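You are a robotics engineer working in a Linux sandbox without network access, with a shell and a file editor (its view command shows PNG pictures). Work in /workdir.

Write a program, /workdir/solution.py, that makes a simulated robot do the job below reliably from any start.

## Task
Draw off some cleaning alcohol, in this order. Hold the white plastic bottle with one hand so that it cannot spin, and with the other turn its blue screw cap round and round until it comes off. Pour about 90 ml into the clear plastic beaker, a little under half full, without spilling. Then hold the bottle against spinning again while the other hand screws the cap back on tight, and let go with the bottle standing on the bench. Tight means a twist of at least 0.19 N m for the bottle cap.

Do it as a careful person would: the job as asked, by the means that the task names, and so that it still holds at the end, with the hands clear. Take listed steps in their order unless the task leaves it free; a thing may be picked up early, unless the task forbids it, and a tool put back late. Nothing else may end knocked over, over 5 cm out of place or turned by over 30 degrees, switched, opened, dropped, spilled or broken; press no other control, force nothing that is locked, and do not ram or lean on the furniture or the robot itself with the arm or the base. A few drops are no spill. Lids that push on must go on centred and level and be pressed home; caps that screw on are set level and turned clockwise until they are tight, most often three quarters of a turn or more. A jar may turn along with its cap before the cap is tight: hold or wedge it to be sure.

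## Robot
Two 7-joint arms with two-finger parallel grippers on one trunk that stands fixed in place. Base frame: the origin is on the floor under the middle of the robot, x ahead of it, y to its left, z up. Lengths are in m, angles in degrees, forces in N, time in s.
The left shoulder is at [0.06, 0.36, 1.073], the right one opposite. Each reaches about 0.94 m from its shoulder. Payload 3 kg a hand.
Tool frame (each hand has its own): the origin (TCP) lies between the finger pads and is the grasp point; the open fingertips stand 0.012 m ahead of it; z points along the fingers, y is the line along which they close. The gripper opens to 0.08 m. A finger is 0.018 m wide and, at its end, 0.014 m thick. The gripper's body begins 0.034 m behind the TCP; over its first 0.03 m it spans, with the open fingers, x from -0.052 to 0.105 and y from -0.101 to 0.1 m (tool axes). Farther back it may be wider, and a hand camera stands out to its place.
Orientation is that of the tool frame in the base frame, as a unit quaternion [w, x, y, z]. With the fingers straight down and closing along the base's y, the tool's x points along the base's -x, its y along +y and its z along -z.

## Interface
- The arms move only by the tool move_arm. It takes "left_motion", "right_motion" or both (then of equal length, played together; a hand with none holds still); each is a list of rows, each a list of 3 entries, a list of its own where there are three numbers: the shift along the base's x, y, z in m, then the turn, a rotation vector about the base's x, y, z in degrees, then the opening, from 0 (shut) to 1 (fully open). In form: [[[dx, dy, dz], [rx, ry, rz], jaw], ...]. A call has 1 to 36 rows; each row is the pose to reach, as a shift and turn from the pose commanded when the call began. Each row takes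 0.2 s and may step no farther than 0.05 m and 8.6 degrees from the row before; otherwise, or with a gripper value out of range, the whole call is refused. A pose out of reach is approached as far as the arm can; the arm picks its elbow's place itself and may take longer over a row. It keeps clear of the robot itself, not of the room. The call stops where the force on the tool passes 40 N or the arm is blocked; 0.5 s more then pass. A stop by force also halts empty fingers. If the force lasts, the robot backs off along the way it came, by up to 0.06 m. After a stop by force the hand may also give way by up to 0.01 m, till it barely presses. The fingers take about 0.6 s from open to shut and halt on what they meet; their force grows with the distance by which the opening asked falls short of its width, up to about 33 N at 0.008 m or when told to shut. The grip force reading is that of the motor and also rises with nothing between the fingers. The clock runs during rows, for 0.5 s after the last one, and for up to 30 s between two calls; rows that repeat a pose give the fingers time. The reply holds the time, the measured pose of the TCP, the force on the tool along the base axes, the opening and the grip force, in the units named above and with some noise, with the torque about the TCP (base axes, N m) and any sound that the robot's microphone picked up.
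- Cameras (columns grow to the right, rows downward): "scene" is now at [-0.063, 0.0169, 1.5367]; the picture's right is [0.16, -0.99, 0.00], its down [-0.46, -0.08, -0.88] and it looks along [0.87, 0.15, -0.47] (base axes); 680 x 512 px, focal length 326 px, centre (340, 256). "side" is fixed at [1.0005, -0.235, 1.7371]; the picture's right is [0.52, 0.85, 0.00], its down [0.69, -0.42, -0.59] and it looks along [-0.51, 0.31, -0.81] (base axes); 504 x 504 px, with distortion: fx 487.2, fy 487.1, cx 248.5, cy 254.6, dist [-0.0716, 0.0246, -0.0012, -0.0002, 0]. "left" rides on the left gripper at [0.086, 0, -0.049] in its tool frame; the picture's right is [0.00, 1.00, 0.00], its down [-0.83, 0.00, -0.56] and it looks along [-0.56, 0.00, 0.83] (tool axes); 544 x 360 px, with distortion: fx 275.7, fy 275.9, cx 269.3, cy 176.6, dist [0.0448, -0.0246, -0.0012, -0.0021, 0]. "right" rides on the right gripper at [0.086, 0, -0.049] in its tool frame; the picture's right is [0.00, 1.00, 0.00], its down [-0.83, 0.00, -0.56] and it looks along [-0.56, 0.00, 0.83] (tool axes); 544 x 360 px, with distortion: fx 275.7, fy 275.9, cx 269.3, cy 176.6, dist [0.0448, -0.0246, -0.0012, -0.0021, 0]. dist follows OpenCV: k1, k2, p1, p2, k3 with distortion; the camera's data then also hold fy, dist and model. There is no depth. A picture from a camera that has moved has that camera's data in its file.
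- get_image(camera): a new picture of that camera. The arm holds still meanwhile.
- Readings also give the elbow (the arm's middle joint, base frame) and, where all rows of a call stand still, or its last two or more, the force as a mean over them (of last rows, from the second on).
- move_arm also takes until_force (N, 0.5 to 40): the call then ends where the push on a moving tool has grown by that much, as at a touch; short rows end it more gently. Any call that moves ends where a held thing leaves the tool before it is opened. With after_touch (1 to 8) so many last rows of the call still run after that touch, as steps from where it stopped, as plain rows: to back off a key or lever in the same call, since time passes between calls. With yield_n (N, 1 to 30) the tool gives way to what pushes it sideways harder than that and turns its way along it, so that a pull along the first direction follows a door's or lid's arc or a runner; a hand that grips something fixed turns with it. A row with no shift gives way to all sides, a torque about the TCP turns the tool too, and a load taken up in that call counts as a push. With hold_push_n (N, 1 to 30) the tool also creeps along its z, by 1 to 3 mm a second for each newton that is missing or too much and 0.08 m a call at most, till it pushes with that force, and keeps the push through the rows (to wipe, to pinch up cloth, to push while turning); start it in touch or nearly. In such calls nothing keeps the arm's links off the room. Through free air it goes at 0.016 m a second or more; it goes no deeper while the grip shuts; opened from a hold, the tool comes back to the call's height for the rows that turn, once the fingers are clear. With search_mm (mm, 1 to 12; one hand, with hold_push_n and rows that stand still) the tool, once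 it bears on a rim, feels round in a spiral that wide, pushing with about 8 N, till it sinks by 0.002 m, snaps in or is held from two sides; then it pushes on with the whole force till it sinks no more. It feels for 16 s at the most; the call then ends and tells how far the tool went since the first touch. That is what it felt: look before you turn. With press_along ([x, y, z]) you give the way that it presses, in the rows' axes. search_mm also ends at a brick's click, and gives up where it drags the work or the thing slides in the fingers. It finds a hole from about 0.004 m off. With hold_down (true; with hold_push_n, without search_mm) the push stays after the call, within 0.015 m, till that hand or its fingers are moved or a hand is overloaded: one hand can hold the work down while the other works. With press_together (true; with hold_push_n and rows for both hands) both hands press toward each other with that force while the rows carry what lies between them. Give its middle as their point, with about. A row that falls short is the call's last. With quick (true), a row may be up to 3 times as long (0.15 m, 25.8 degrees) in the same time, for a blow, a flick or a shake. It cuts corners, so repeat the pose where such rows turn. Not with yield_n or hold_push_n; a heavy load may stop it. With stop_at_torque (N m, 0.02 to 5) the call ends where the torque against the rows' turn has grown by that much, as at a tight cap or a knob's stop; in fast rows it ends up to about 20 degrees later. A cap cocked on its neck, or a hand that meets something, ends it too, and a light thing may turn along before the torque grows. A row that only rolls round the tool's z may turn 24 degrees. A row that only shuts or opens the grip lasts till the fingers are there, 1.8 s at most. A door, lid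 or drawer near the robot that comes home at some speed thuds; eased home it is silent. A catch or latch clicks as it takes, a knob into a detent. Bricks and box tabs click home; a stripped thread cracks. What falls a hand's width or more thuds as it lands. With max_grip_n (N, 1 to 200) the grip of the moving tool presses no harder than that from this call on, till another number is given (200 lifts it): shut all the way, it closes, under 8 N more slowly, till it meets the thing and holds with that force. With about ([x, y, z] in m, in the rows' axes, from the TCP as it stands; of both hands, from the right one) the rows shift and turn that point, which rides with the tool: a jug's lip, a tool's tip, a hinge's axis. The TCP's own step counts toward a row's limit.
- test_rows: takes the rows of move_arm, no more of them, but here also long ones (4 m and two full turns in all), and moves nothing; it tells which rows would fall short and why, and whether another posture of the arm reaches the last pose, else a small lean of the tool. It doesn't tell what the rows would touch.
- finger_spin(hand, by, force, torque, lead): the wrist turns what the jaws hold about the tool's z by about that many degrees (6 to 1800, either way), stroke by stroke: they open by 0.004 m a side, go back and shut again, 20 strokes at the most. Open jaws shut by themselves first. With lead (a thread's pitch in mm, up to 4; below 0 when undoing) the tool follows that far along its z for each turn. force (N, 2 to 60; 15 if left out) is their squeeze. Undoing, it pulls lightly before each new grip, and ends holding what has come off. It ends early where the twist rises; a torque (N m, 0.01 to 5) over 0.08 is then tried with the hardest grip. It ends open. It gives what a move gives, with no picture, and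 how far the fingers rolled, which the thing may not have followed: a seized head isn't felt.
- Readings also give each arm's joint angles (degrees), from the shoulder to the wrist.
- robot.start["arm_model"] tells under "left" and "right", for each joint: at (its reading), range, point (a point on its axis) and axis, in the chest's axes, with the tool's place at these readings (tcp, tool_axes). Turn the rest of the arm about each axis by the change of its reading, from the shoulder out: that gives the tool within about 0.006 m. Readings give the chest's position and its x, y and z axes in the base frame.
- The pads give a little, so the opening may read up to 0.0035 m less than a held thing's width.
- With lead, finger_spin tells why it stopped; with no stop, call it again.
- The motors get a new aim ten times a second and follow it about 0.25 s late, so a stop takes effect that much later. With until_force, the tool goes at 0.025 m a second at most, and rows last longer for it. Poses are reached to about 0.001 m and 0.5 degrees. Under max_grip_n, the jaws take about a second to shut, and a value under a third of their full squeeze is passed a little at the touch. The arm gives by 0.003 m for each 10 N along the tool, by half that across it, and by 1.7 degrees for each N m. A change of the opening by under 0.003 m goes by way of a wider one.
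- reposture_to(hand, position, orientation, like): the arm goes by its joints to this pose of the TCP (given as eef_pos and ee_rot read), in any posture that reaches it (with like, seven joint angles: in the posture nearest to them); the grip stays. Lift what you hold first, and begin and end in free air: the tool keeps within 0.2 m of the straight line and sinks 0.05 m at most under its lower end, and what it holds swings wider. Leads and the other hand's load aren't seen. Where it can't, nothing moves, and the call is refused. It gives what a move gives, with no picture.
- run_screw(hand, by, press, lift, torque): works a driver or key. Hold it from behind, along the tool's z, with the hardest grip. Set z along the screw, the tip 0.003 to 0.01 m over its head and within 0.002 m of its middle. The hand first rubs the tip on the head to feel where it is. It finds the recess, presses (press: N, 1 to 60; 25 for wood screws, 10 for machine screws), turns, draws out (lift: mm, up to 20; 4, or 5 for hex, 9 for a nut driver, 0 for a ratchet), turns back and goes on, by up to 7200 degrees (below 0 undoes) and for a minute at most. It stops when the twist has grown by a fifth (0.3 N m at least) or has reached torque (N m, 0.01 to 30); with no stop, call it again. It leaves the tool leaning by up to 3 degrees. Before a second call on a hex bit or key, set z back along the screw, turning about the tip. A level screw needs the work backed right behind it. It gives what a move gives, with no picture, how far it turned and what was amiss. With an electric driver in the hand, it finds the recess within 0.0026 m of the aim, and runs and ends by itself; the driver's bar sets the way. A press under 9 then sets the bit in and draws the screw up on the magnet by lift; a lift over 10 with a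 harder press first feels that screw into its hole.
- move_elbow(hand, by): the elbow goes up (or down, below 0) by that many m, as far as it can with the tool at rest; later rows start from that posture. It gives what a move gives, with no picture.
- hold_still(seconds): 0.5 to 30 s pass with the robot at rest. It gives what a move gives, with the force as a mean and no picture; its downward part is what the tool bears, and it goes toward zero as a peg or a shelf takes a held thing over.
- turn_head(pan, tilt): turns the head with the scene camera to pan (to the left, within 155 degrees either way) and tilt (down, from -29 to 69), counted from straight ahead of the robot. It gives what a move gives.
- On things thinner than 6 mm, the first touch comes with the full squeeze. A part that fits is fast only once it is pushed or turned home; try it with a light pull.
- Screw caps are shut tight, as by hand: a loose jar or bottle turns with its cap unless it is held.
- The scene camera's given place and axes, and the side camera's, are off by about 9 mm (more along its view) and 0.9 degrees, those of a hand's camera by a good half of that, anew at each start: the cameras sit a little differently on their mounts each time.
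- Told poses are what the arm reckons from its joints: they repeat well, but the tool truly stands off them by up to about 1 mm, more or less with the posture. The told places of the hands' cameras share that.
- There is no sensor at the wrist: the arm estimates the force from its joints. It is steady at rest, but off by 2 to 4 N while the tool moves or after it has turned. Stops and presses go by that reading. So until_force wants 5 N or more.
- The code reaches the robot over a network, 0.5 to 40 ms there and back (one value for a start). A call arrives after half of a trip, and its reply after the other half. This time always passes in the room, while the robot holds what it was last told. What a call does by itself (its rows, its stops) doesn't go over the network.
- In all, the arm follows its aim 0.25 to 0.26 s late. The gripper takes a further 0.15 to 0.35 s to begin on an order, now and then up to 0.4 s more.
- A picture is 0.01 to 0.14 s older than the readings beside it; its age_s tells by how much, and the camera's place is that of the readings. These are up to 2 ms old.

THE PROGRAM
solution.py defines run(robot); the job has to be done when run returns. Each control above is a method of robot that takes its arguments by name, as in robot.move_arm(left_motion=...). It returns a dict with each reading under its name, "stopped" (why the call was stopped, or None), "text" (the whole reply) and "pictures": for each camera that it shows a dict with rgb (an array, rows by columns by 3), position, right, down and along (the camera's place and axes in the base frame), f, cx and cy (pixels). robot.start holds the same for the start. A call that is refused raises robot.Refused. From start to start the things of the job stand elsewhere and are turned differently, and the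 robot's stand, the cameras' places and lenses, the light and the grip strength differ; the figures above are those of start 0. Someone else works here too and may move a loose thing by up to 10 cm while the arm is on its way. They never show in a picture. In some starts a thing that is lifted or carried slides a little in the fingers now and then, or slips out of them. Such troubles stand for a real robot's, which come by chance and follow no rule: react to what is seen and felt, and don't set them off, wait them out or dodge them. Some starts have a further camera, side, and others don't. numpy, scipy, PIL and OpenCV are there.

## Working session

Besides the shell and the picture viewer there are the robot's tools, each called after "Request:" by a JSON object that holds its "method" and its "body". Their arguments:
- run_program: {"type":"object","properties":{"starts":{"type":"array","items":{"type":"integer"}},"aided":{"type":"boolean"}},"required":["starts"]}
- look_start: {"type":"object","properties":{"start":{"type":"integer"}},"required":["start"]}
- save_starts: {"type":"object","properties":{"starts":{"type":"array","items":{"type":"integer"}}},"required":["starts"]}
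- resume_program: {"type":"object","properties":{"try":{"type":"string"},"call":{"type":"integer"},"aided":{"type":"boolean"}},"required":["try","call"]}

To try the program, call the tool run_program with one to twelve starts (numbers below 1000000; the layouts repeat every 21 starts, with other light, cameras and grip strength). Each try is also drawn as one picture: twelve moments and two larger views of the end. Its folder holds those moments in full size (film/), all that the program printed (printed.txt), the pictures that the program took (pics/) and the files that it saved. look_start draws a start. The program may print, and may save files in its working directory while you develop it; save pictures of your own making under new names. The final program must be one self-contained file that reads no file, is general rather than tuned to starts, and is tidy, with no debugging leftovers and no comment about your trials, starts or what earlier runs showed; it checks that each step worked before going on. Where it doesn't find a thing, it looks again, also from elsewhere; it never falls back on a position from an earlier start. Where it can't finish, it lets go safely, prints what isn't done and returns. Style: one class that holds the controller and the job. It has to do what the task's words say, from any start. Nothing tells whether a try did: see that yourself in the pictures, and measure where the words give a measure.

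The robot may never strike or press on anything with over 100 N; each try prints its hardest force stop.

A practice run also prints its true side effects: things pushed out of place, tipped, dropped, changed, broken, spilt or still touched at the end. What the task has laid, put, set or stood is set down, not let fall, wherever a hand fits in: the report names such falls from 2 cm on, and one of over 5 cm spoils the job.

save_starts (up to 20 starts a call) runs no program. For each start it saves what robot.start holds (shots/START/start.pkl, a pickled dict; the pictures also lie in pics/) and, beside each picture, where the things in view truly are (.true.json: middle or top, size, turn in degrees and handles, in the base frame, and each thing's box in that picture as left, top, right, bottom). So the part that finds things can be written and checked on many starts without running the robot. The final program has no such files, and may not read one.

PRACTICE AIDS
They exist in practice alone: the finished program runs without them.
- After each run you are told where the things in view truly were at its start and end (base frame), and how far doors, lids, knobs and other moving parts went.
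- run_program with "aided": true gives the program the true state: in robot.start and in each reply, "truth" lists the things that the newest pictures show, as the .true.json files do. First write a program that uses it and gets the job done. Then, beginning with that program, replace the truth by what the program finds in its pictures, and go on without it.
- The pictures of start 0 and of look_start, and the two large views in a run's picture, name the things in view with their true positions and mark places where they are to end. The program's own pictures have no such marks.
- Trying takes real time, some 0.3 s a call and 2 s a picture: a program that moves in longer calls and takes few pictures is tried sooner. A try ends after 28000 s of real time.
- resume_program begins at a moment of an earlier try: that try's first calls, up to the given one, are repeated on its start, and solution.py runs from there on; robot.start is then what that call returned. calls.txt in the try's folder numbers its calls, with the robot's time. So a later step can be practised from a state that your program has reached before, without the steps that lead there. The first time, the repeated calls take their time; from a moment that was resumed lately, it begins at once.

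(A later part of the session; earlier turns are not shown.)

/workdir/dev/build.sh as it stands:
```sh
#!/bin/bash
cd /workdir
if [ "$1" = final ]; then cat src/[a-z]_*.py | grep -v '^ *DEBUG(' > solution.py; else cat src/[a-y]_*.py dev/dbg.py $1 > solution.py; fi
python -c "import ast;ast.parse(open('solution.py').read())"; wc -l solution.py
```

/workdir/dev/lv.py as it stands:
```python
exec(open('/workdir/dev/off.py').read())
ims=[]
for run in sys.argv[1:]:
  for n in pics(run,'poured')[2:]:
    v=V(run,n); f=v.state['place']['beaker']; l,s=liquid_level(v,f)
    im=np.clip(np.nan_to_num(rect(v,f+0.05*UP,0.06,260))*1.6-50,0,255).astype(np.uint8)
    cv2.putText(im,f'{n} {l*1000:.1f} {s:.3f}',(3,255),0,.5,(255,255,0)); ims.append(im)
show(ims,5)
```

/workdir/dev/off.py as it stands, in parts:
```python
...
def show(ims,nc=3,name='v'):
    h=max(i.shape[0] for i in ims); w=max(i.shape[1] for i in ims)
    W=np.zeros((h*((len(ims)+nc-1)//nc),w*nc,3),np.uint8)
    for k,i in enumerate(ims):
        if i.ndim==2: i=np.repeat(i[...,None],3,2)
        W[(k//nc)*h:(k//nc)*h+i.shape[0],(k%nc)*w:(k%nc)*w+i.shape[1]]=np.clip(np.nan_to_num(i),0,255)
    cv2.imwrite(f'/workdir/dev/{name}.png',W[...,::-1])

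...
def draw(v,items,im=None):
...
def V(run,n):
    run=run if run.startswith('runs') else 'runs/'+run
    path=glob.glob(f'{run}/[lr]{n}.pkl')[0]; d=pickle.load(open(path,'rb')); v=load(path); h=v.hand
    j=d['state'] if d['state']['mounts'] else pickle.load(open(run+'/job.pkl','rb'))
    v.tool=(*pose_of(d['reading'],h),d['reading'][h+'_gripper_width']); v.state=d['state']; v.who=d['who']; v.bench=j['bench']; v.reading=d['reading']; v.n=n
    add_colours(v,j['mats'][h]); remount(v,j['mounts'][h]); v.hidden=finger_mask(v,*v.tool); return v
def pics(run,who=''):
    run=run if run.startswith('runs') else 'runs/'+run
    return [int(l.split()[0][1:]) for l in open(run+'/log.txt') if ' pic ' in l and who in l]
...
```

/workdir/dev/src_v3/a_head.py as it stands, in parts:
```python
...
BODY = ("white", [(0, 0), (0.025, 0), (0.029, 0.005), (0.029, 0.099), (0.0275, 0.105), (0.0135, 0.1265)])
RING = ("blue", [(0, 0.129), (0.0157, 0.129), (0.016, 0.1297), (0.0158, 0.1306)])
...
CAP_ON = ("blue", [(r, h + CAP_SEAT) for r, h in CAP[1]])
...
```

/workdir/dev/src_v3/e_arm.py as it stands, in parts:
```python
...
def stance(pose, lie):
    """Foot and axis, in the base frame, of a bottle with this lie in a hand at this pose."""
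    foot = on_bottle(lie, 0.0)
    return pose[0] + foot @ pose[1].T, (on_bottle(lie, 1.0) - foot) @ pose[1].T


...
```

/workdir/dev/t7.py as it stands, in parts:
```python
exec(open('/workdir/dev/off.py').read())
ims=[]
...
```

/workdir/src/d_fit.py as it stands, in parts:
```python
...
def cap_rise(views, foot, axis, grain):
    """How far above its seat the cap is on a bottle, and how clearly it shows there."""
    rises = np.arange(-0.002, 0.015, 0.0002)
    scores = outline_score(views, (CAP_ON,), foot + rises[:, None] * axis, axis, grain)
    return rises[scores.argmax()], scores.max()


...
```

View /workdir/dev/v.png

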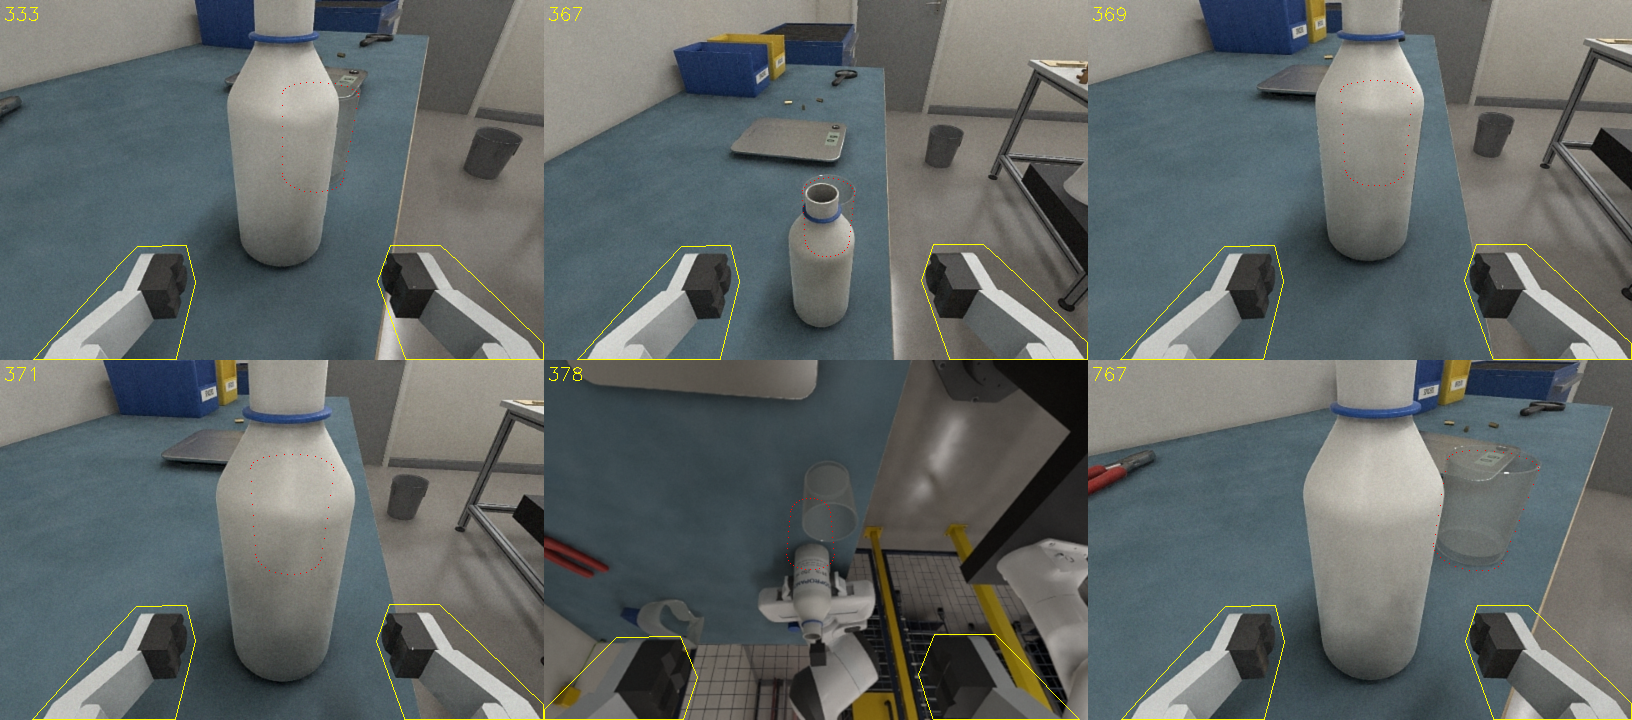

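```bash
cd /workdir && sed -i 's/l,s=liquid_level(v,f)/l=liquid_ml(v,f)\/1000; s=0/' dev/lv.py && dev/build.sh && python -m pyflakes solution.py 2>/dev/null | head; timeout 500 python dev/fake.py 3 2>&1 | tail -5; python dev/lv.py 027_start125
```

```text
1447 solution.py
    ~~~~~~~~~~~~~~~~^^^^^^^^^^^
  File "/workdir/src/f_job.py", line 441, in take_bottle
    self.grip.first_seen = self.see_in_hand(hand, self.bottle_parts(), lie, lie + choices(near, near / 3, near, [0]))
                           ~~~~~~~~~~~~~~~~^^^^^^^^^^^^^^^^^^^^^^^^^^^^^^^^^^^^^^^^^^^^^^^^^^^^^^^^^^^^^^^^^^^^^^^^^^
TypeError: J.see_in_hand() takes 4 positional arguments but 5 were given
```

Request:
{"method": "run_program", "body": {"starts": [124,135,110,136,137,138,139,140,141,142,143,144]}}

```text
start 124: the program ran to its end; ended at 471 s after 223 calls; force stops 0; side effects: none; picture: runs/028_start124/film.png
truly, at the start (base frame, m): isopropanol bottle middle [0.724, 0.234, 0.976], turned 9.0 degrees; plastic beaker middle [0.682, 0.055, 0.942], turned -77.0 degrees; bottle cap middle [0.724, 0.234, 1.045], turned 9.0 degrees
truly, at the end (base frame, m): isopropanol bottle middle [0.725, 0.238, 0.976], turned 8.0 degrees; plastic beaker middle [0.682, 0.055, 0.942], turned -77.0 degrees; bottle cap middle [0.725, 0.238, 1.046], turned -176.0 degrees
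truly, parts that move: left rework bench drawer slides from 0 (shut) to 415 (open) mm: 0 at the start, 0 to 0 on the way, 0 at the end; parts scale tare button slides from 0 (shut) to 2 (open) mm: -0 at the start, -0 to -0 on the way, -0 at the end
Done: about 92 ml are in the beaker and the cap is tight.

start 135: the program ran to its end; ended at 502 s after 246 calls; force stops 0; side effects: none; picture: runs/028_start135/film.png
truly, at the start (base frame, m): isopropanol bottle middle [0.78, -0.095, 0.976], turned 65.0 degrees; plastic beaker middle [0.885, -0.022, 0.942], turned 14.0 degrees; parts scale tare button middle [0.712, -0.355, 0.921], slid to -0.0 (shut 0.0, open 0.002); bottle cap middle [0.78, -0.095, 1.045], turned 65.0 degrees; parts scale middle [0.798, -0.3, 0.911], turned -90.0 degrees
truly, at the end (base frame, m): isopropanol bottle middle [0.677, -0.026, 0.976], turned 70.0 degrees; plastic beaker middle [0.885, -0.022, 0.942], turned 14.0 degrees; parts scale tare button middle [0.712, -0.355, 0.921], slid to -0.0 (shut 0.0, open 0.002)
truly, parts that move: parts scale tare button slides from 0 (shut) to 2 (open) mm: -0 at the start, -0 to -0 on the way, -0 at the end; left rework bench drawer slides from 0 (shut) to 415 (open) mm: 0 at the start, 0 to 0 on the way, 0 at the end; right rework bench drawer slides from 0 (shut) to 415 (open) mm: 0 at the start, 0 to 0 on the way, 0 at the end
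Done: about 88 ml are in the beaker and the cap is tight.

start 110: the program ran to its end; ended at 3457 s after 1920 calls; force stops 0; side effects: none; picture: runs/028_start110/film.png
truly, at the start (base frame, m): isopropanol bottle middle [0.834, 0.127, 0.976], turned -130.0 degrees; plastic beaker middle [0.661, 0.078, 0.942], turned -33.0 degrees; parts scale tare button middle [0.712, -0.305, 0.921], slid to -0.0 (shut 0.0, open 0.002); parts scale middle [0.798, -0.25, 0.911], turned -90.0 degrees; bottle cap middle [0.834, 0.127, 1.045], turned -130.0 degrees
truly, at the end (base frame, m): isopropanol bottle middle [0.671, 0.184, 0.976], turned -129.0 degrees; plastic beaker middle [0.661, 0.078, 0.942], turned -33.0 degrees; parts scale tare button middle [0.712, -0.305, 0.921], slid to -0.0 (shut 0.0, open 0.002)
truly, parts that move: parts scale tare button slides from 0 (shut) to 2 (open) mm: -0 at the start, -0 to -0 on the way, -0 at the end; left rework bench drawer slides from 0 (shut) to 415 (open) mm: 0 at the start, 0 to 0 on the way, 0 at the end
Setback: the cap didn't go over the neck
Setback: the left hand didn't get there (stopped in row 15 (left hand): the held thing left the tool; the commanded pose is now the measured one)
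Setback: the left hand didn't get there (stopped in row 9 (left hand): the held thing left the tool; the commanded pose is now the measured one)
Setback: the cap didn't go over the neck
Setback: the cap didn't go over the neck
Setback: the left hand didn't get there (stopped in row 17 (left hand): the held thing left the tool; the commanded pose is now the measured one)
Setback: the left hand didn't get there (stopped in row 16 (left hand): the held thing left the tool; the commanded pose is now the measured one)
Setback: the cap didn't go over the neck
Setback: the cap didn't go over the neck
Setback: the cap didn't go over the neck
Setback: the cap didn't go over the neck
Setback: the left hand didn't get there (stopped in row 24 (left hand): the held thing left the tool; the commanded pose is now the measured one)
Setback: the left hand didn't get there (stopped in row 1 (left hand): the held thing left the tool; the commanded pose is now the measured one)
Setback: the cap didn't go over the neck
Setback: the cap didn't go over the neck
Setback: the cap didn't go over the neck
Setback: the cap didn't go over the neck
Setback: the left hand didn't get there (stopped in row 28 (left hand): the held thing left the tool; the commanded pose is now the measured one)
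Setback: the left hand didn't get there (stopped in row 23 (left hand): the held thing left the tool; the commanded pose is now the measured one)
Setback: the cap didn't go over the neck
Not done: screwing the cap back on tight

start 136: the program ran to its end; ended at 481 s after 253 calls; force stops 0; side effects: none; picture: runs/028_start136/film.png
truly, at the start (base frame, m): isopropanol bottle middle [0.831, 0.019, 0.976], turned 49.0 degrees; plastic beaker middle [0.781, -0.1, 0.942], turned 123.0 degrees; parts scale tare button middle [0.762, -0.305, 0.921], slid to -0.0 (shut 0.0, open 0.002); bottle cap middle [0.831, 0.019, 1.045], turned 49.0 degrees
truly, at the end (base frame, m): isopropanol bottle middle [0.725, 0.149, 0.976], turned 39.0 degrees; plastic beaker middle [0.781, -0.1, 0.942], turned 123.0 degrees; bottle cap middle [0.725, 0.149, 1.046], turned -144.0 degrees
truly, parts that move: parts scale tare button slides from 0 (shut) to 2 (open) mm: -0 at the start, -0 to -0 on the way, -0 at the end; left rework bench drawer slides from 0 (shut) to 415 (open) mm: 0 at the start, 0 to 0 on the way, 0 at the end; right rework bench drawer slides from 0 (shut) to 415 (open) mm: 0 at the start, 0 to 0 on the way, 0 at the end
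Done: about 90 ml are in the beaker and the cap is tight.

start 137: the program ran to its end; ended at 337 s after 209 calls; force stops 3, the hardest at 42 N; side effects: none; picture: runs/028_start137/film.png
truly, at the start (base frame, m): isopropanol bottle middle [0.859, -0.056, 0.976], turned 147.0 degrees; plastic beaker middle [0.734, 0.038, 0.942], turned 136.0 degrees; parts scale tare button middle [0.662, -0.255, 0.921], slid to -0.0 (shut 0.0, open 0.002); parts scale middle [0.748, -0.2, 0.911], turned -90.0 degrees
truly, at the end (base frame, m): isopropanol bottle middle [0.844, -0.053, 0.976], turned 178.0 degrees; plastic beaker middle [0.734, 0.038, 0.942], turned 136.0 degrees; bottle cap middle [0.844, -0.053, 1.045], turned 178.0 degrees; parts scale middle [0.748, -0.2, 0.911], turned -90.0 degrees; pliers middle [0.95, 0.145, 0.91], turned -60.0 degrees; parts scale tare button middle [0.662, -0.255, 0.921], slid to -0.0 (shut 0.0, open 0.002)
truly, parts that move: parts scale tare button slides from 0 (shut) to 2 (open) mm: -0 at the start, -0 to -0 on the way, -0 at the end; left rework bench drawer slides from 0 (shut) to 415 (open) mm: 0 at the start, 0 to 0 on the way, 0 at the end; right rework bench drawer slides from 0 (shut) to 415 (open) mm: 0 at the start, 0 to 0 on the way, 0 at the end
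Setback: the bottle has slid in the fingers
Setback: the bottle has slid in the fingers
Setback: the right hand didn't get there (it fell short)
Setback: the bottle has slid in the fingers
Setback: the right hand didn't get there (it fell short)
Setback: the bottle has slid in the fingers
Setback: the right hand didn't get there (it fell short)
Setback: the bottle has slid in the fingers
Setback: the right hand didn't get there (it fell short)
Setback: the right hand didn't get there (it fell short)
Setback: the right hand didn't get there (stopped in row 3 (right hand): the force on the tool passed its limit at 41 N (the readings are from after the stop); the commanded pose is now the measured one)
Setback: the right hand didn't get there (it fell short)
Setback: the right hand didn't get there (stopped in row 3 (right hand): the force on the tool passed its limit at 42 N (the readings are from after the stop); the commanded pose is now the measured one)
Setback: the right hand didn't get there (it fell short)
Setback: the right hand didn't get there (it fell short)
Setback: the right hand didn't get there (it fell short)
Setback: the right hand didn't get there (it fell short)
Setback: the right hand didn't get there (it fell short)
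Setback: the right hand didn't get there (it fell short)
Setback: the right hand didn't get there (it fell short)
Not done: pouring 90 ml into the beaker; screwing the cap back on tight

start 138: the program ran to its end; ended at 751 s after 371 calls; force stops 0; side effects: none; picture: runs/028_start138/film.png
truly, at the start (base frame, m): isopropanol bottle middle [0.657, 0.022, 0.976], turned -172.0 degrees; plastic beaker middle [0.634, -0.181, 0.942], turned -112.0 degrees; bottle cap middle [0.657, 0.022, 1.045], turned -172.0 degrees; parts scale tare button middle [0.712, -0.305, 0.921], slid to -0.0 (shut 0.0, open 0.002); parts scale middle [0.798, -0.25, 0.911], turned -90.0 degrees
truly, at the end (base frame, m): isopropanol bottle middle [0.657, 0.021, 0.976], turned -162.0 degrees; plastic beaker middle [0.634, -0.181, 0.942], turned -113.0 degrees; parts scale tare button middle [0.712, -0.305, 0.921], slid to -0.0 (shut 0.0, open 0.002)
truly, parts that move: parts scale tare button slides from 0 (shut) to 2 (open) mm: -0 at the start, -0 to -0 on the way, -0 at the end; left rework bench drawer slides from 0 (shut) to 415 (open) mm: 0 at the start, 0 to 0 on the way, 0 at the end; right rework bench drawer slides from 0 (shut) to 415 (open) mm: 0 at the start, 0 to 0 on the way, 0 at the end
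Setback: the cap is stuck above its seat
Setback: the left hand didn't get there (stopped in row 12 (left hand): the held thing left the tool; the commanded pose is now the measured one)
Done: about 89 ml are in the beaker and the cap is tight.

start 139: the program ran to its end; ended at 451 s after 222 calls; force stops 0; side effects: none; picture: runs/028_start139/film.png
truly, at the start (base frame, m): isopropanol bottle middle [0.715, -0.032, 0.976], turned -116.0 degrees; plastic beaker middle [0.746, 0.117, 0.942], turned -105.0 degrees; bottle cap middle [0.715, -0.032, 1.045], turned -116.0 degrees; parts scale tare button middle [0.712, -0.305, 0.921], slid to -0.0 (shut 0.0, open 0.002); parts scale middle [0.798, -0.25, 0.911], turned -90.0 degrees
truly, at the end (base frame, m): isopropanol bottle middle [0.715, -0.032, 0.976], turned -116.0 degrees; plastic beaker middle [0.746, 0.117, 0.942], turned -105.0 degrees
truly, parts that move: parts scale tare button slides from 0 (shut) to 2 (open) mm: -0 at the start, -0 to -0 on the way, -0 at the end; left rework bench drawer slides from 0 (shut) to 415 (open) mm: 0 at the start, 0 to 0 on the way, 0 at the end; right rework bench drawer slides from 0 (shut) to 415 (open) mm: 0 at the start, 0 to 0 on the way, 0 at the end
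Done: about 91 ml are in the beaker and the cap is tight.

start 140: the program ran to its end; ended at 464 s after 221 calls; force stops 0; side effects: none; picture: runs/028_start140/film.png
truly, at the start (base frame, m): isopropanol bottle middle [0.664, 0.297, 0.976], turned -141.0 degrees; plastic beaker middle [0.797, -0.107, 0.942], turned -139.0 degrees; bottle cap middle [0.664, 0.297, 1.045], turned -141.0 degrees; parts scale tare button middle [0.662, -0.305, 0.921], slid to -0.0 (shut 0.0, open 0.002)
truly, at the end (base frame, m): isopropanol bottle middle [0.665, 0.3, 0.976], turned -136.0 degrees; plastic beaker middle [0.797, -0.107, 0.942], turned -139.0 degrees; bottle cap middle [0.665, 0.3, 1.046], turned -157.0 degrees; parts scale tare button middle [0.662, -0.305, 0.921], slid to -0.0 (shut 0.0, open 0.002)
truly, parts that move: parts scale tare button slides from 0 (shut) to 2 (open) mm: -0 at the start, -0 to -0 on the way, -0 at the end; left rework bench drawer slides from 0 (shut) to 415 (open) mm: 0 at the start, 0 to 0 on the way, 0 at the end
Done: about 88 ml are in the beaker and the cap is tight.

start 141: the program ran to its end; ended at 456 s after 225 calls; force stops 0; side effects: none; picture: runs/028_start141/film.png
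truly, at the start (base frame, m): isopropanol bottle middle [0.629, 0.296, 0.976], turned -132.0 degrees; plastic beaker middle [0.835, -0.03, 0.942], turned 6.0 degrees; bottle cap middle [0.629, 0.296, 1.045], turned -132.0 degrees; parts scale tare button middle [0.712, -0.255, 0.921], slid to -0.0 (shut 0.0, open 0.002); parts scale middle [0.798, -0.2, 0.911], turned -90.0 degrees
truly, at the end (base frame, m): isopropanol bottle middle [0.632, 0.296, 0.976], turned -136.0 degrees; plastic beaker middle [0.835, -0.03, 0.942], turned 6.0 degrees; bottle cap middle [0.632, 0.296, 1.046], turned 12.0 degrees
truly, parts that move: parts scale tare button slides from 0 (shut) to 2 (open) mm: -0 at the start, -0 to -0 on the way, -0 at the end; left rework bench drawer slides from 0 (shut) to 415 (open) mm: 0 at the start, 0 to 0 on the way, 0 at the end; right rework bench drawer slides from 0 (shut) to 415 (open) mm: 0 at the start, 0 to 0 on the way, 0 at the end
Done: about 87 ml are in the beaker and the cap is tight.

start 142: the program ran to its end; ended at 617 s after 315 calls; force stops 0; side effects: none; picture: runs/028_start142/film.png
truly, at the start (base frame, m): isopropanol bottle middle [0.776, -0.051, 0.976], turned -49.0 degrees; plastic beaker middle [0.955, -0.205, 0.942], turned -179.0 degrees; parts scale tare button middle [0.662, -0.305, 0.921], slid to -0.0 (shut 0.0, open 0.002); bottle cap middle [0.776, -0.051, 1.045], turned -49.0 degrees; parts scale middle [0.748, -0.25, 0.911], turned -90.0 degrees; brass spacer middle [0.771, -0.45, 0.906], turned 15.0 degrees; brass spacer middle [0.737, -0.515, 0.906], turned 62.0 degrees; brass spacer middle [0.822, -0.482, 0.906], turned 109.0 degrees
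truly, at the end (base frame, m): isopropanol bottle middle [0.652, -0.007, 0.976], turned -55.0 degrees; plastic beaker middle [0.955, -0.205, 0.942], turned -179.0 degrees; parts scale tare button middle [0.662, -0.305, 0.921], slid to -0.0 (shut 0.0, open 0.002)
truly, parts that move: parts scale tare button slides from 0 (shut) to 2 (open) mm: -0 at the start, -0 to -0 on the way, -0 at the end; left rework bench drawer slides from 0 (shut) to 415 (open) mm: 0 at the start, 0 to 0 on the way, 0 at the end; right rework bench drawer slides from 0 (shut) to 415 (open) mm: 0 at the start, 0 to 0 on the way, 0 at the end
Setback: found no way to pour into the beaker
Done: about 91 ml are in the beaker and the cap is tight.

start 143: the program ran to its end; ended at 821 s after 447 calls; force stops 0; side effects: none; picture: runs/028_start143/film.png
truly, at the start (base frame, m): isopropanol bottle middle [0.878, 0.113, 0.976], turned -80.0 degrees; plastic beaker middle [0.768, -0.042, 0.942], turned 98.0 degrees; parts scale tare button middle [0.762, -0.305, 0.921], slid to -0.0 (shut 0.0, open 0.002); bottle cap middle [0.878, 0.113, 1.045], turned -80.0 degrees
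truly, at the end (base frame, m): isopropanol bottle middle [0.75, 0.179, 0.976], turned -129.0 degrees; plastic beaker middle [0.768, -0.042, 0.942], turned 98.0 degrees; bottle cap middle [0.75, 0.179, 1.046], turned -58.0 degrees
truly, parts that move: parts scale tare button slides from 0 (shut) to 2 (open) mm: -0 at the start, -0 to -0 on the way, -0 at the end; left rework bench drawer slides from 0 (shut) to 415 (open) mm: 0 at the start, 0 to 0 on the way, 0 at the end
Setback: the bottle has slid in the fingers
Setback: the bottle has slid in the fingers
Setback: the bottle is no longer seen where it was
Setback: the bottle has slid in the fingers
Done: about 91 ml are in the beaker and the cap is tight.

start 144: the program ran to its end; ended at 507 s after 264 calls; force stops 0; side effects: none; picture: runs/028_start144/film.png
truly, at the start (base frame, m): isopropanol bottle middle [0.792, 0.237, 0.976], turned 49.0 degrees; plastic beaker middle [0.79, -0.065, 0.942], turned -11.0 degrees; bottle cap middle [0.792, 0.237, 1.045], turned 49.0 degrees; parts scale tare button middle [0.712, -0.305, 0.921], slid to -0.0 (shut 0.0, open 0.002)
truly, at the end (base frame, m): isopropanol bottle middle [0.701, 0.175, 0.976], turned 45.0 degrees; plastic beaker middle [0.79, -0.065, 0.942], turned -11.0 degrees; bottle cap middle [0.701, 0.175, 1.046], turned -137.0 degrees
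truly, parts that move: parts scale tare button slides from 0 (shut) to 2 (open) mm: -0 at the start, -0 to -0 on the way, -0 at the end; left rework bench drawer slides from 0 (shut) to 415 (open) mm: 0 at the start, 0 to 0 on the way, 0 at the end
Done: about 96 ml are in the beaker and the cap is tight.
```

```bash
cd /workdir; grep -n -E "SETBACK|^sight|^on neck|^cap rise|^take|^calibrate" runs/028_start110/log.txt | cut -c1-130 | head -60; n=$(grep -n "SETBACK" runs/028_start110/log.txt | head -1 | cut -d: -f1); sed -n $((n-24)),$((n))p runs/028_start110/log.txt | sed -E 's/ q \[[^]]*\]//' | cut -c1-330
```

```text
24:calibrate 45 1037 0.77 [ -4.8   1.1  -4.    8.6   1.2  -0.3  -1.4   5.2  14.6  -5.2  -6.9   7.2 903.5]
25:calibrate 45 1171 0.61 [ -4.9   1.   -4.3   8.9   1.   -0.4  -1.9   5.   14.4  -4.7  -7.7   7.5 903.7]
37:take {'cost': 1.522, 'hand': 'left', 'foot': [0.833, 0.126, 0.904], 'bearing': -61.803, 'height': 0.078, 'start': [2, 18, -6, 1
83:take {'cost': 3.303, 'hand': 'right', 'foot': [0.675, 0.2, 0.904], 'bearing': -17.68, 'height': 0.062, 'start': [37, 44, 44, 75
116:sight [0.675  0.2    1.0384] [0.6752 0.1989 1.0371] 0.7803
272:take {'cost': 0.817, 'hand': 'right', 'foot': [0.675, 0.2, 0.904], 'bearing': -17.68, 'height': 0.062, 'start': [37, 44, 44, 7
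300:sight [0.675  0.2    0.9037] [0.6754 0.199  0.9051] 0.7172
309:sight [0.7    0.45   0.9037] [0.7001 0.4506 0.9046] 0.6385
325:on neck [0.0004 0.0003 0.0039]
327:cap rise -0.0004 0.0001
329:SETBACK the cap didn't go over the neck
395:take {'cost': 1.082, 'hand': 'right', 'foot': [0.675, 0.201, 0.904], 'bearing': -17.65, 'height': 0.062, 'start': [37, 44, 44,
429:sight [0.675  0.2006 0.9037] [0.6759 0.2004 0.9051] 0.6988
437:sight [0.6995 0.4508 0.9037] [0.6997 0.4503 0.9046] 0.6418
449:SETBACK the left hand didn't get there (stopped in row 15 (left hand): the held thing left the tool; the commanded pose is now
514:SETBACK the left hand didn't get there (stopped in row 9 (left hand): the held thing left the tool; the commanded pose is now 
615:take {'cost': 1.393, 'hand': 'right', 'foot': [0.676, 0.201, 0.904], 'bearing': -17.673, 'height': 0.062, 'start': [37, 44, 43
646:sight [0.6756 0.2007 0.9037] [0.6751 0.2003 0.9054] 0.6968
655:sight [0.6756 0.401  0.9037] [0.6751 0.4008 0.905 ] 0.6409
675:on neck [0.0004 0.0001 0.0036]
677:cap rise 0.0 0.0006
679:SETBACK the cap didn't go over the neck
741:take {'cost': 0.956, 'hand': 'right', 'foot': [0.675, 0.197, 0.904], 'bearing': -17.862, 'height': 0.062, 'start': [37, 44, 44
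772:sight [0.6753 0.1967 0.9037] [0.6757 0.1961 0.9057] 0.707
780:sight [0.6991 0.4495 0.9037] [0.6997 0.449  0.9045] 0.638
796:on neck [ 0.0001 -0.0001  0.003 ]
798:cap rise 0.0004 0.0011
800:SETBACK the cap didn't go over the neck
864:take {'cost': 1.568, 'hand': 'right', 'foot': [0.675, 0.197, 0.904], 'bearing': -17.851, 'height': 0.062, 'start': [61, 37, 5,
894:sight [0.675  0.1967 0.9037] [0.6752 0.1963 0.9054] 0.7043
902:sight [0.6994 0.4505 0.9037] [0.6998 0.4504 0.9045] 0.6437
915:SETBACK the left hand didn't get there (stopped in row 17 (left hand): the held thing left the tool; the commanded pose is now
966:take {'cost': 0.884, 'hand': 'right', 'foot': [0.675, 0.197, 0.904], 'bearing': -17.849, 'height': 0.062, 'start': [37, 44, 44
997:sight [0.6749 0.1966 0.9037] [0.6748 0.1955 0.9053] 0.711
1005:sight [0.6992 0.4485 0.9037] [0.6997 0.4483 0.9047] 0.6461
1017:SETBACK the left hand didn't get there (stopped in row 16 (left hand): the held thing left the tool; the commanded pose is no
1071:take {'cost': 1.361, 'hand': 'right', 'foot': [0.674, 0.191, 0.904], 'bearing': -18.062, 'height': 0.062, 'start': [36, 43, 4
1104:sight [0.6737 0.1914 0.9037] [0.6736 0.1907 0.9054] 0.7032
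1113:sight [0.699  0.4487 0.9037] [0.6992 0.4481 0.9048] 0.6467
1130:on neck [0.0002 0.     0.0037]
1132:cap rise -0.0002 0.0013
1135:SETBACK the cap didn't go over the neck
1199:take {'cost': 0.861, 'hand': 'right', 'foot': [0.673, 0.191, 0.904], 'bearing': -18.081, 'height': 0.062, 'start': [36, 43, 4
1230:sight [0.6734 0.1907 0.9037] [0.6735 0.1898 0.9051] 0.7017
1238:sight [0.725  0.4512 0.9037] [0.7254 0.4511 0.9046] 0.6486
1256:on neck [ 0.0014 -0.002   0.0035]
1258:cap rise 0.0004 0.0
1261:SETBACK the cap didn't go over the neck
1322:take {'cost': 1.904, 'hand': 'right', 'foot': [0.673, 0.186, 0.904], 'bearing': -18.289, 'height': 0.062, 'start': [35, 42, 4
1354:sight [0.6729 0.1862 0.9037] [0.6731 0.1857 0.9054] 0.6956
1364:sight [0.6989 0.4252 0.9037] [0.6992 0.4249 0.9045] 0.6447
1384:on neck [-0.0003 -0.0009  0.0027]
1386:cap rise 0.0006 0.0057
1389:SETBACK the cap didn't go over the neck
1451:take {'cost': 1.864, 'hand': 'right', 'foot': [0.673, 0.186, 0.904], 'bearing': -18.277, 'height': 0.062, 'start': [35, 42, 4
1482:sight [0.6725 0.1862 0.9037] [0.6731 0.1858 0.9051] 0.6864
1492:sight [0.7001 0.4505 0.9037] [0.7005 0.45   0.9052] 0.6414
1509:on neck [-0.     -0.      0.0032]
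1511:cap rise 0.0006 0.0032
1513:SETBACK the cap didn't go over the neck
  #204 move_arm left follow<sight<pick_up_cap<recap t 417.8 [0.6998, 0.4502, 1.1139] F [0.2, -0.7, -1.5] w 0.0798 [] 
  #205 move_arm left follow<move<sight<pick_up_cap t 419.0 [0.7001, 0.4498, 1.1141] F [-0.3, -0.6, 0.0] w 0.0798 [] 
  #206 move_arm left follow<move<sight<pick_up_cap t 419.9 [0.7004, 0.4498, 1.1135] F [-0.3, -0.2, -1.2] w 0.0798 [] 
  #207 pic left picture<look<sight<pick_up_cap 
sight [0.7    0.45   0.9037] [0.7001 0.4506 0.9046] 0.6385
  #208 move_arm left follow<move<pick_up_cap<recap t 426.2 [0.6999, 0.4507, 0.9534] F [-0.8, -0.3, -0.8] w 0.0498 [] 
  #209 pic left picture<look<confirm_cap<pick_up_cap 
attitude [0.7001 0.451  0.9037] 0.6245 [  0.7053   0.4442 -49.9114] 0.4627
hollow [np.float32(-0.25365597), 0]
  #210 move_arm left follow<move<grip_cap<pick_up_cap t 428.5 [0.7, 0.4507, 0.9183] F [-0.6, 0.4, -0.9] w 0.0498 [] 
  #211 move_arm left jaws<grip_cap<pick_up_cap<recap t 429.9 [0.6999, 0.4507, 0.9183] F [-0.5, -0.2, -1.0] w 0.0357 [] 
  #212 move_arm left jaws<grip_cap<pick_up_cap<recap t 431.2 [0.6999, 0.4507, 0.9183] F [-1.5, 0.2, -0.3] w 0.0307 [] 
  #213 pic left picture<look<see_in_hand<pick_up_cap 
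in hand [-0.3  0.1 19.5] -90.0 0.56
  #214 move_arm left follow<move<set_cap_on<recap t 433.5 [0.6997, 0.4508, 0.9334] F [-0.5, 0.3, -1.7] w 0.0307 [] 
  #215 move_arm left follow<move<set_cap_on<recap t 441.0 [0.6755, 0.1991, 1.0819] F [-1.0, 0.4, -0.2] w 0.0307 [] 
  #216 pic left picture<look<see_in_hand<set_cap_on 
in hand [-0.1  0.2 19.2] -91.3 0.64
  #217 move_arm left follow<move<set_cap_on<recap t 443.4 [0.6758, 0.1994, 1.072] F [0.5, 1.0, -1.5] w 0.0307 [] 
  #218 move_arm left follow<touch_down<set_cap_on<recap t 448.5 [0.6758, 0.1993, 1.0568] F [-0.2, -1.1, 0.9] w 0.0307 ["stopped in row 23 (left hand): the force on the tool changed by as much as was asked; the commanded pose now lies on the row's line, as far along as the tool got"] 
on neck [0.0004 0.0003 0.0039]
  #219 pic right picture<look<cap_off_seat<set_cap_on 
cap rise -0.0004 0.0001
  #220 move_arm left follow<move<set_cap_on<recap t 450.3 [0.6755, 0.199, 1.0813] F [-0.4, -1.8, 0.3] w 0.0307 [] 
SETBACK the cap didn't go over the neck
```

```bash
cd /workdir && grep -H "^cap rise" runs/02[678]_*/log.txt | grep -v 028_start110 | awk '{printf "%s %s/%s  ", substr($1,6,3) substr($1,15,3),$3,$4} END{print ""}'; grep -B12 "SETBACK the cap is stuck" runs/028_start138/log.txt | sed -E 's/ q \[[^]]*\]//' | cut -c1-400; cat > dev/t8.py <<'E'
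exec(open('/workdir/dev/off.py').read())
ims=[]
for run in sys.argv[1:]:
  for n in pics(run,'cap_off_seat')[:2]:
    v=V(run,n); g=v.state['grip']; f,a=stance(v.tool,g.first_seen); r,s=cap_rise([v],f,a,0.001)
    im=draw(v,[((BODY,RING),f,a),((CAP_ON,),f+r*a,a)]); cv2.putText(im,f'{run} {n} {r*1000:.1f} {s:.2f} {(g.first_seen*1000).round(1)[:3]}',(3,350),0,.5,(255,255,0)); ims.append(im)
show(ims,2)
E
python dev/t8.py 028_start110 028_start138 028_start139
```

```text
026113 0.0024/0.5378  026113 0.0/0.7599  026114 0.0028/0.6273  026114 0.0002/0.6629  026115 0.0024/0.4715  026115 0.0006/0.1174  026116 0.0024/0.6075  026116 -0.0002/0.7793  026117 0.0022/0.2882  026117 0.0002/0.4361  026118 0.0026/0.3513  026118 0.0/0.2546  026119 0.0022/0.5238  026119 -0.0004/0.7429  026120 0.0028/0.593  026120 -0.0002/0.7782  026121 0.0028/0.6713  026121 0.0004/0.2782  026122 0.0024/0.5732  026122 0.0/0.6078  026123 0.002/0.4426  026123 -0.0008/0.38  027125 0.0026/0.3256  027125 -0.0006/0.2187  027126 0.0022/0.6129  027126 -0.0002/0.6762  027127 0.003/0.5937  027127 -0.0002/0.4219  027128 0.0026/0.6163  027128 -0.0004/0.4298  027129 0.0022/0.5454  027129 -0.0006/0.5002  027130 0.003/0.5555  027130 0.0002/0.6265  027131 0.0026/0.5184  027131 -0.0002/0.2529  027132 0.0024/0.3193  027132 0.0002/0.3351  027133 0.0022/0.5383  027133 -0.0004/0.5015  027134 0.003/0.7658  027134 0.0/0.6424  028124 0.0026/0.7173  028124 0.0/0.7995  028135 0.0032/0.6355  028135 0.0002/0.5648  028136 0.0022/0.3464  028136 -0.001/0.2714  028138 0.0022/0.3769  028138 0.0004/0.0991  028138 0.003/0.4686  028138 -0.0008/0.27  028139 0.0028/0.3737  028139 -0.0004/0.355  028140 0.0024/0.3826  028140 -0.0002/0.7298  028141 0.0026/0.5674  028141 0.0006/0.7413  028142 0.0022/0.3821  028142 -0.0004/0.3781  028143 0.0038/0.2891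  028143 0.0004/0.3909  028144 0.0032/0.6086  028144 0.0/0.4521  
  #192 move_arm left follow<set_cap_on<recap<run t 386.7 [0.6554, 0.021, 1.055] F [-0.2, 0.3, 0.8] w 0.0306 ['the left tool went since the first touch: [-0.0025, -0.0019, -0.0097]', 'stopped in row 3 (left hand): it sank and bears again, or is held from two sides; the commanded pose is now the measured one'] 
on neck [-0.0016 -0.0026  0.0034]
  #193 pic right picture<look<cap_off_seat<set_cap_on 
cap rise 0.0022 0.3769
  #194 move_arm left jaws<set_cap_on<recap<run t 388.1 [0.6555, 0.0211, 1.0549] F [-0.4, 2.3, -0.1] w 0.0355 [] 
  #195 move_arm left jaws<set_cap_on<recap<run t 389.2 [0.6555, 0.0211, 1.0549] F [-0.3, 2.1, -0.1] w 0.0495 [] 
  #196 move_arm left follow<move<grip_cap<recap t 390.3 [0.6569, 0.0242, 1.0546] F [-0.3, 1.6, 0.9] w 0.0495 [] 
  #197 move_arm left jaws<grip_cap<recap<run t 391.6 [0.657, 0.0238, 1.0545] F [0.1, -0.2, 1.1] w 0.0357 [] 
  #198 move_arm left jaws<grip_cap<recap<run t 392.9 [0.657, 0.0229, 1.0546] F [0.7, -2.0, 0.7] w 0.0306 [] 
  #199 finger_spin left recap<run<run<<module> t 420.2 [0.657, 0.0215, 1.0525] F [-0.5, 1.8, -3.0] w 0.0469 ['fingers rolled: 254.0', 'strokes: 4', 'stopped: the twist at the wrist rose to the torque asked for'] 
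  #200 pic right picture<look<cap_off_seat<recap 
cap rise 0.0004 0.0991
SETBACK the cap is stuck above its seat
```

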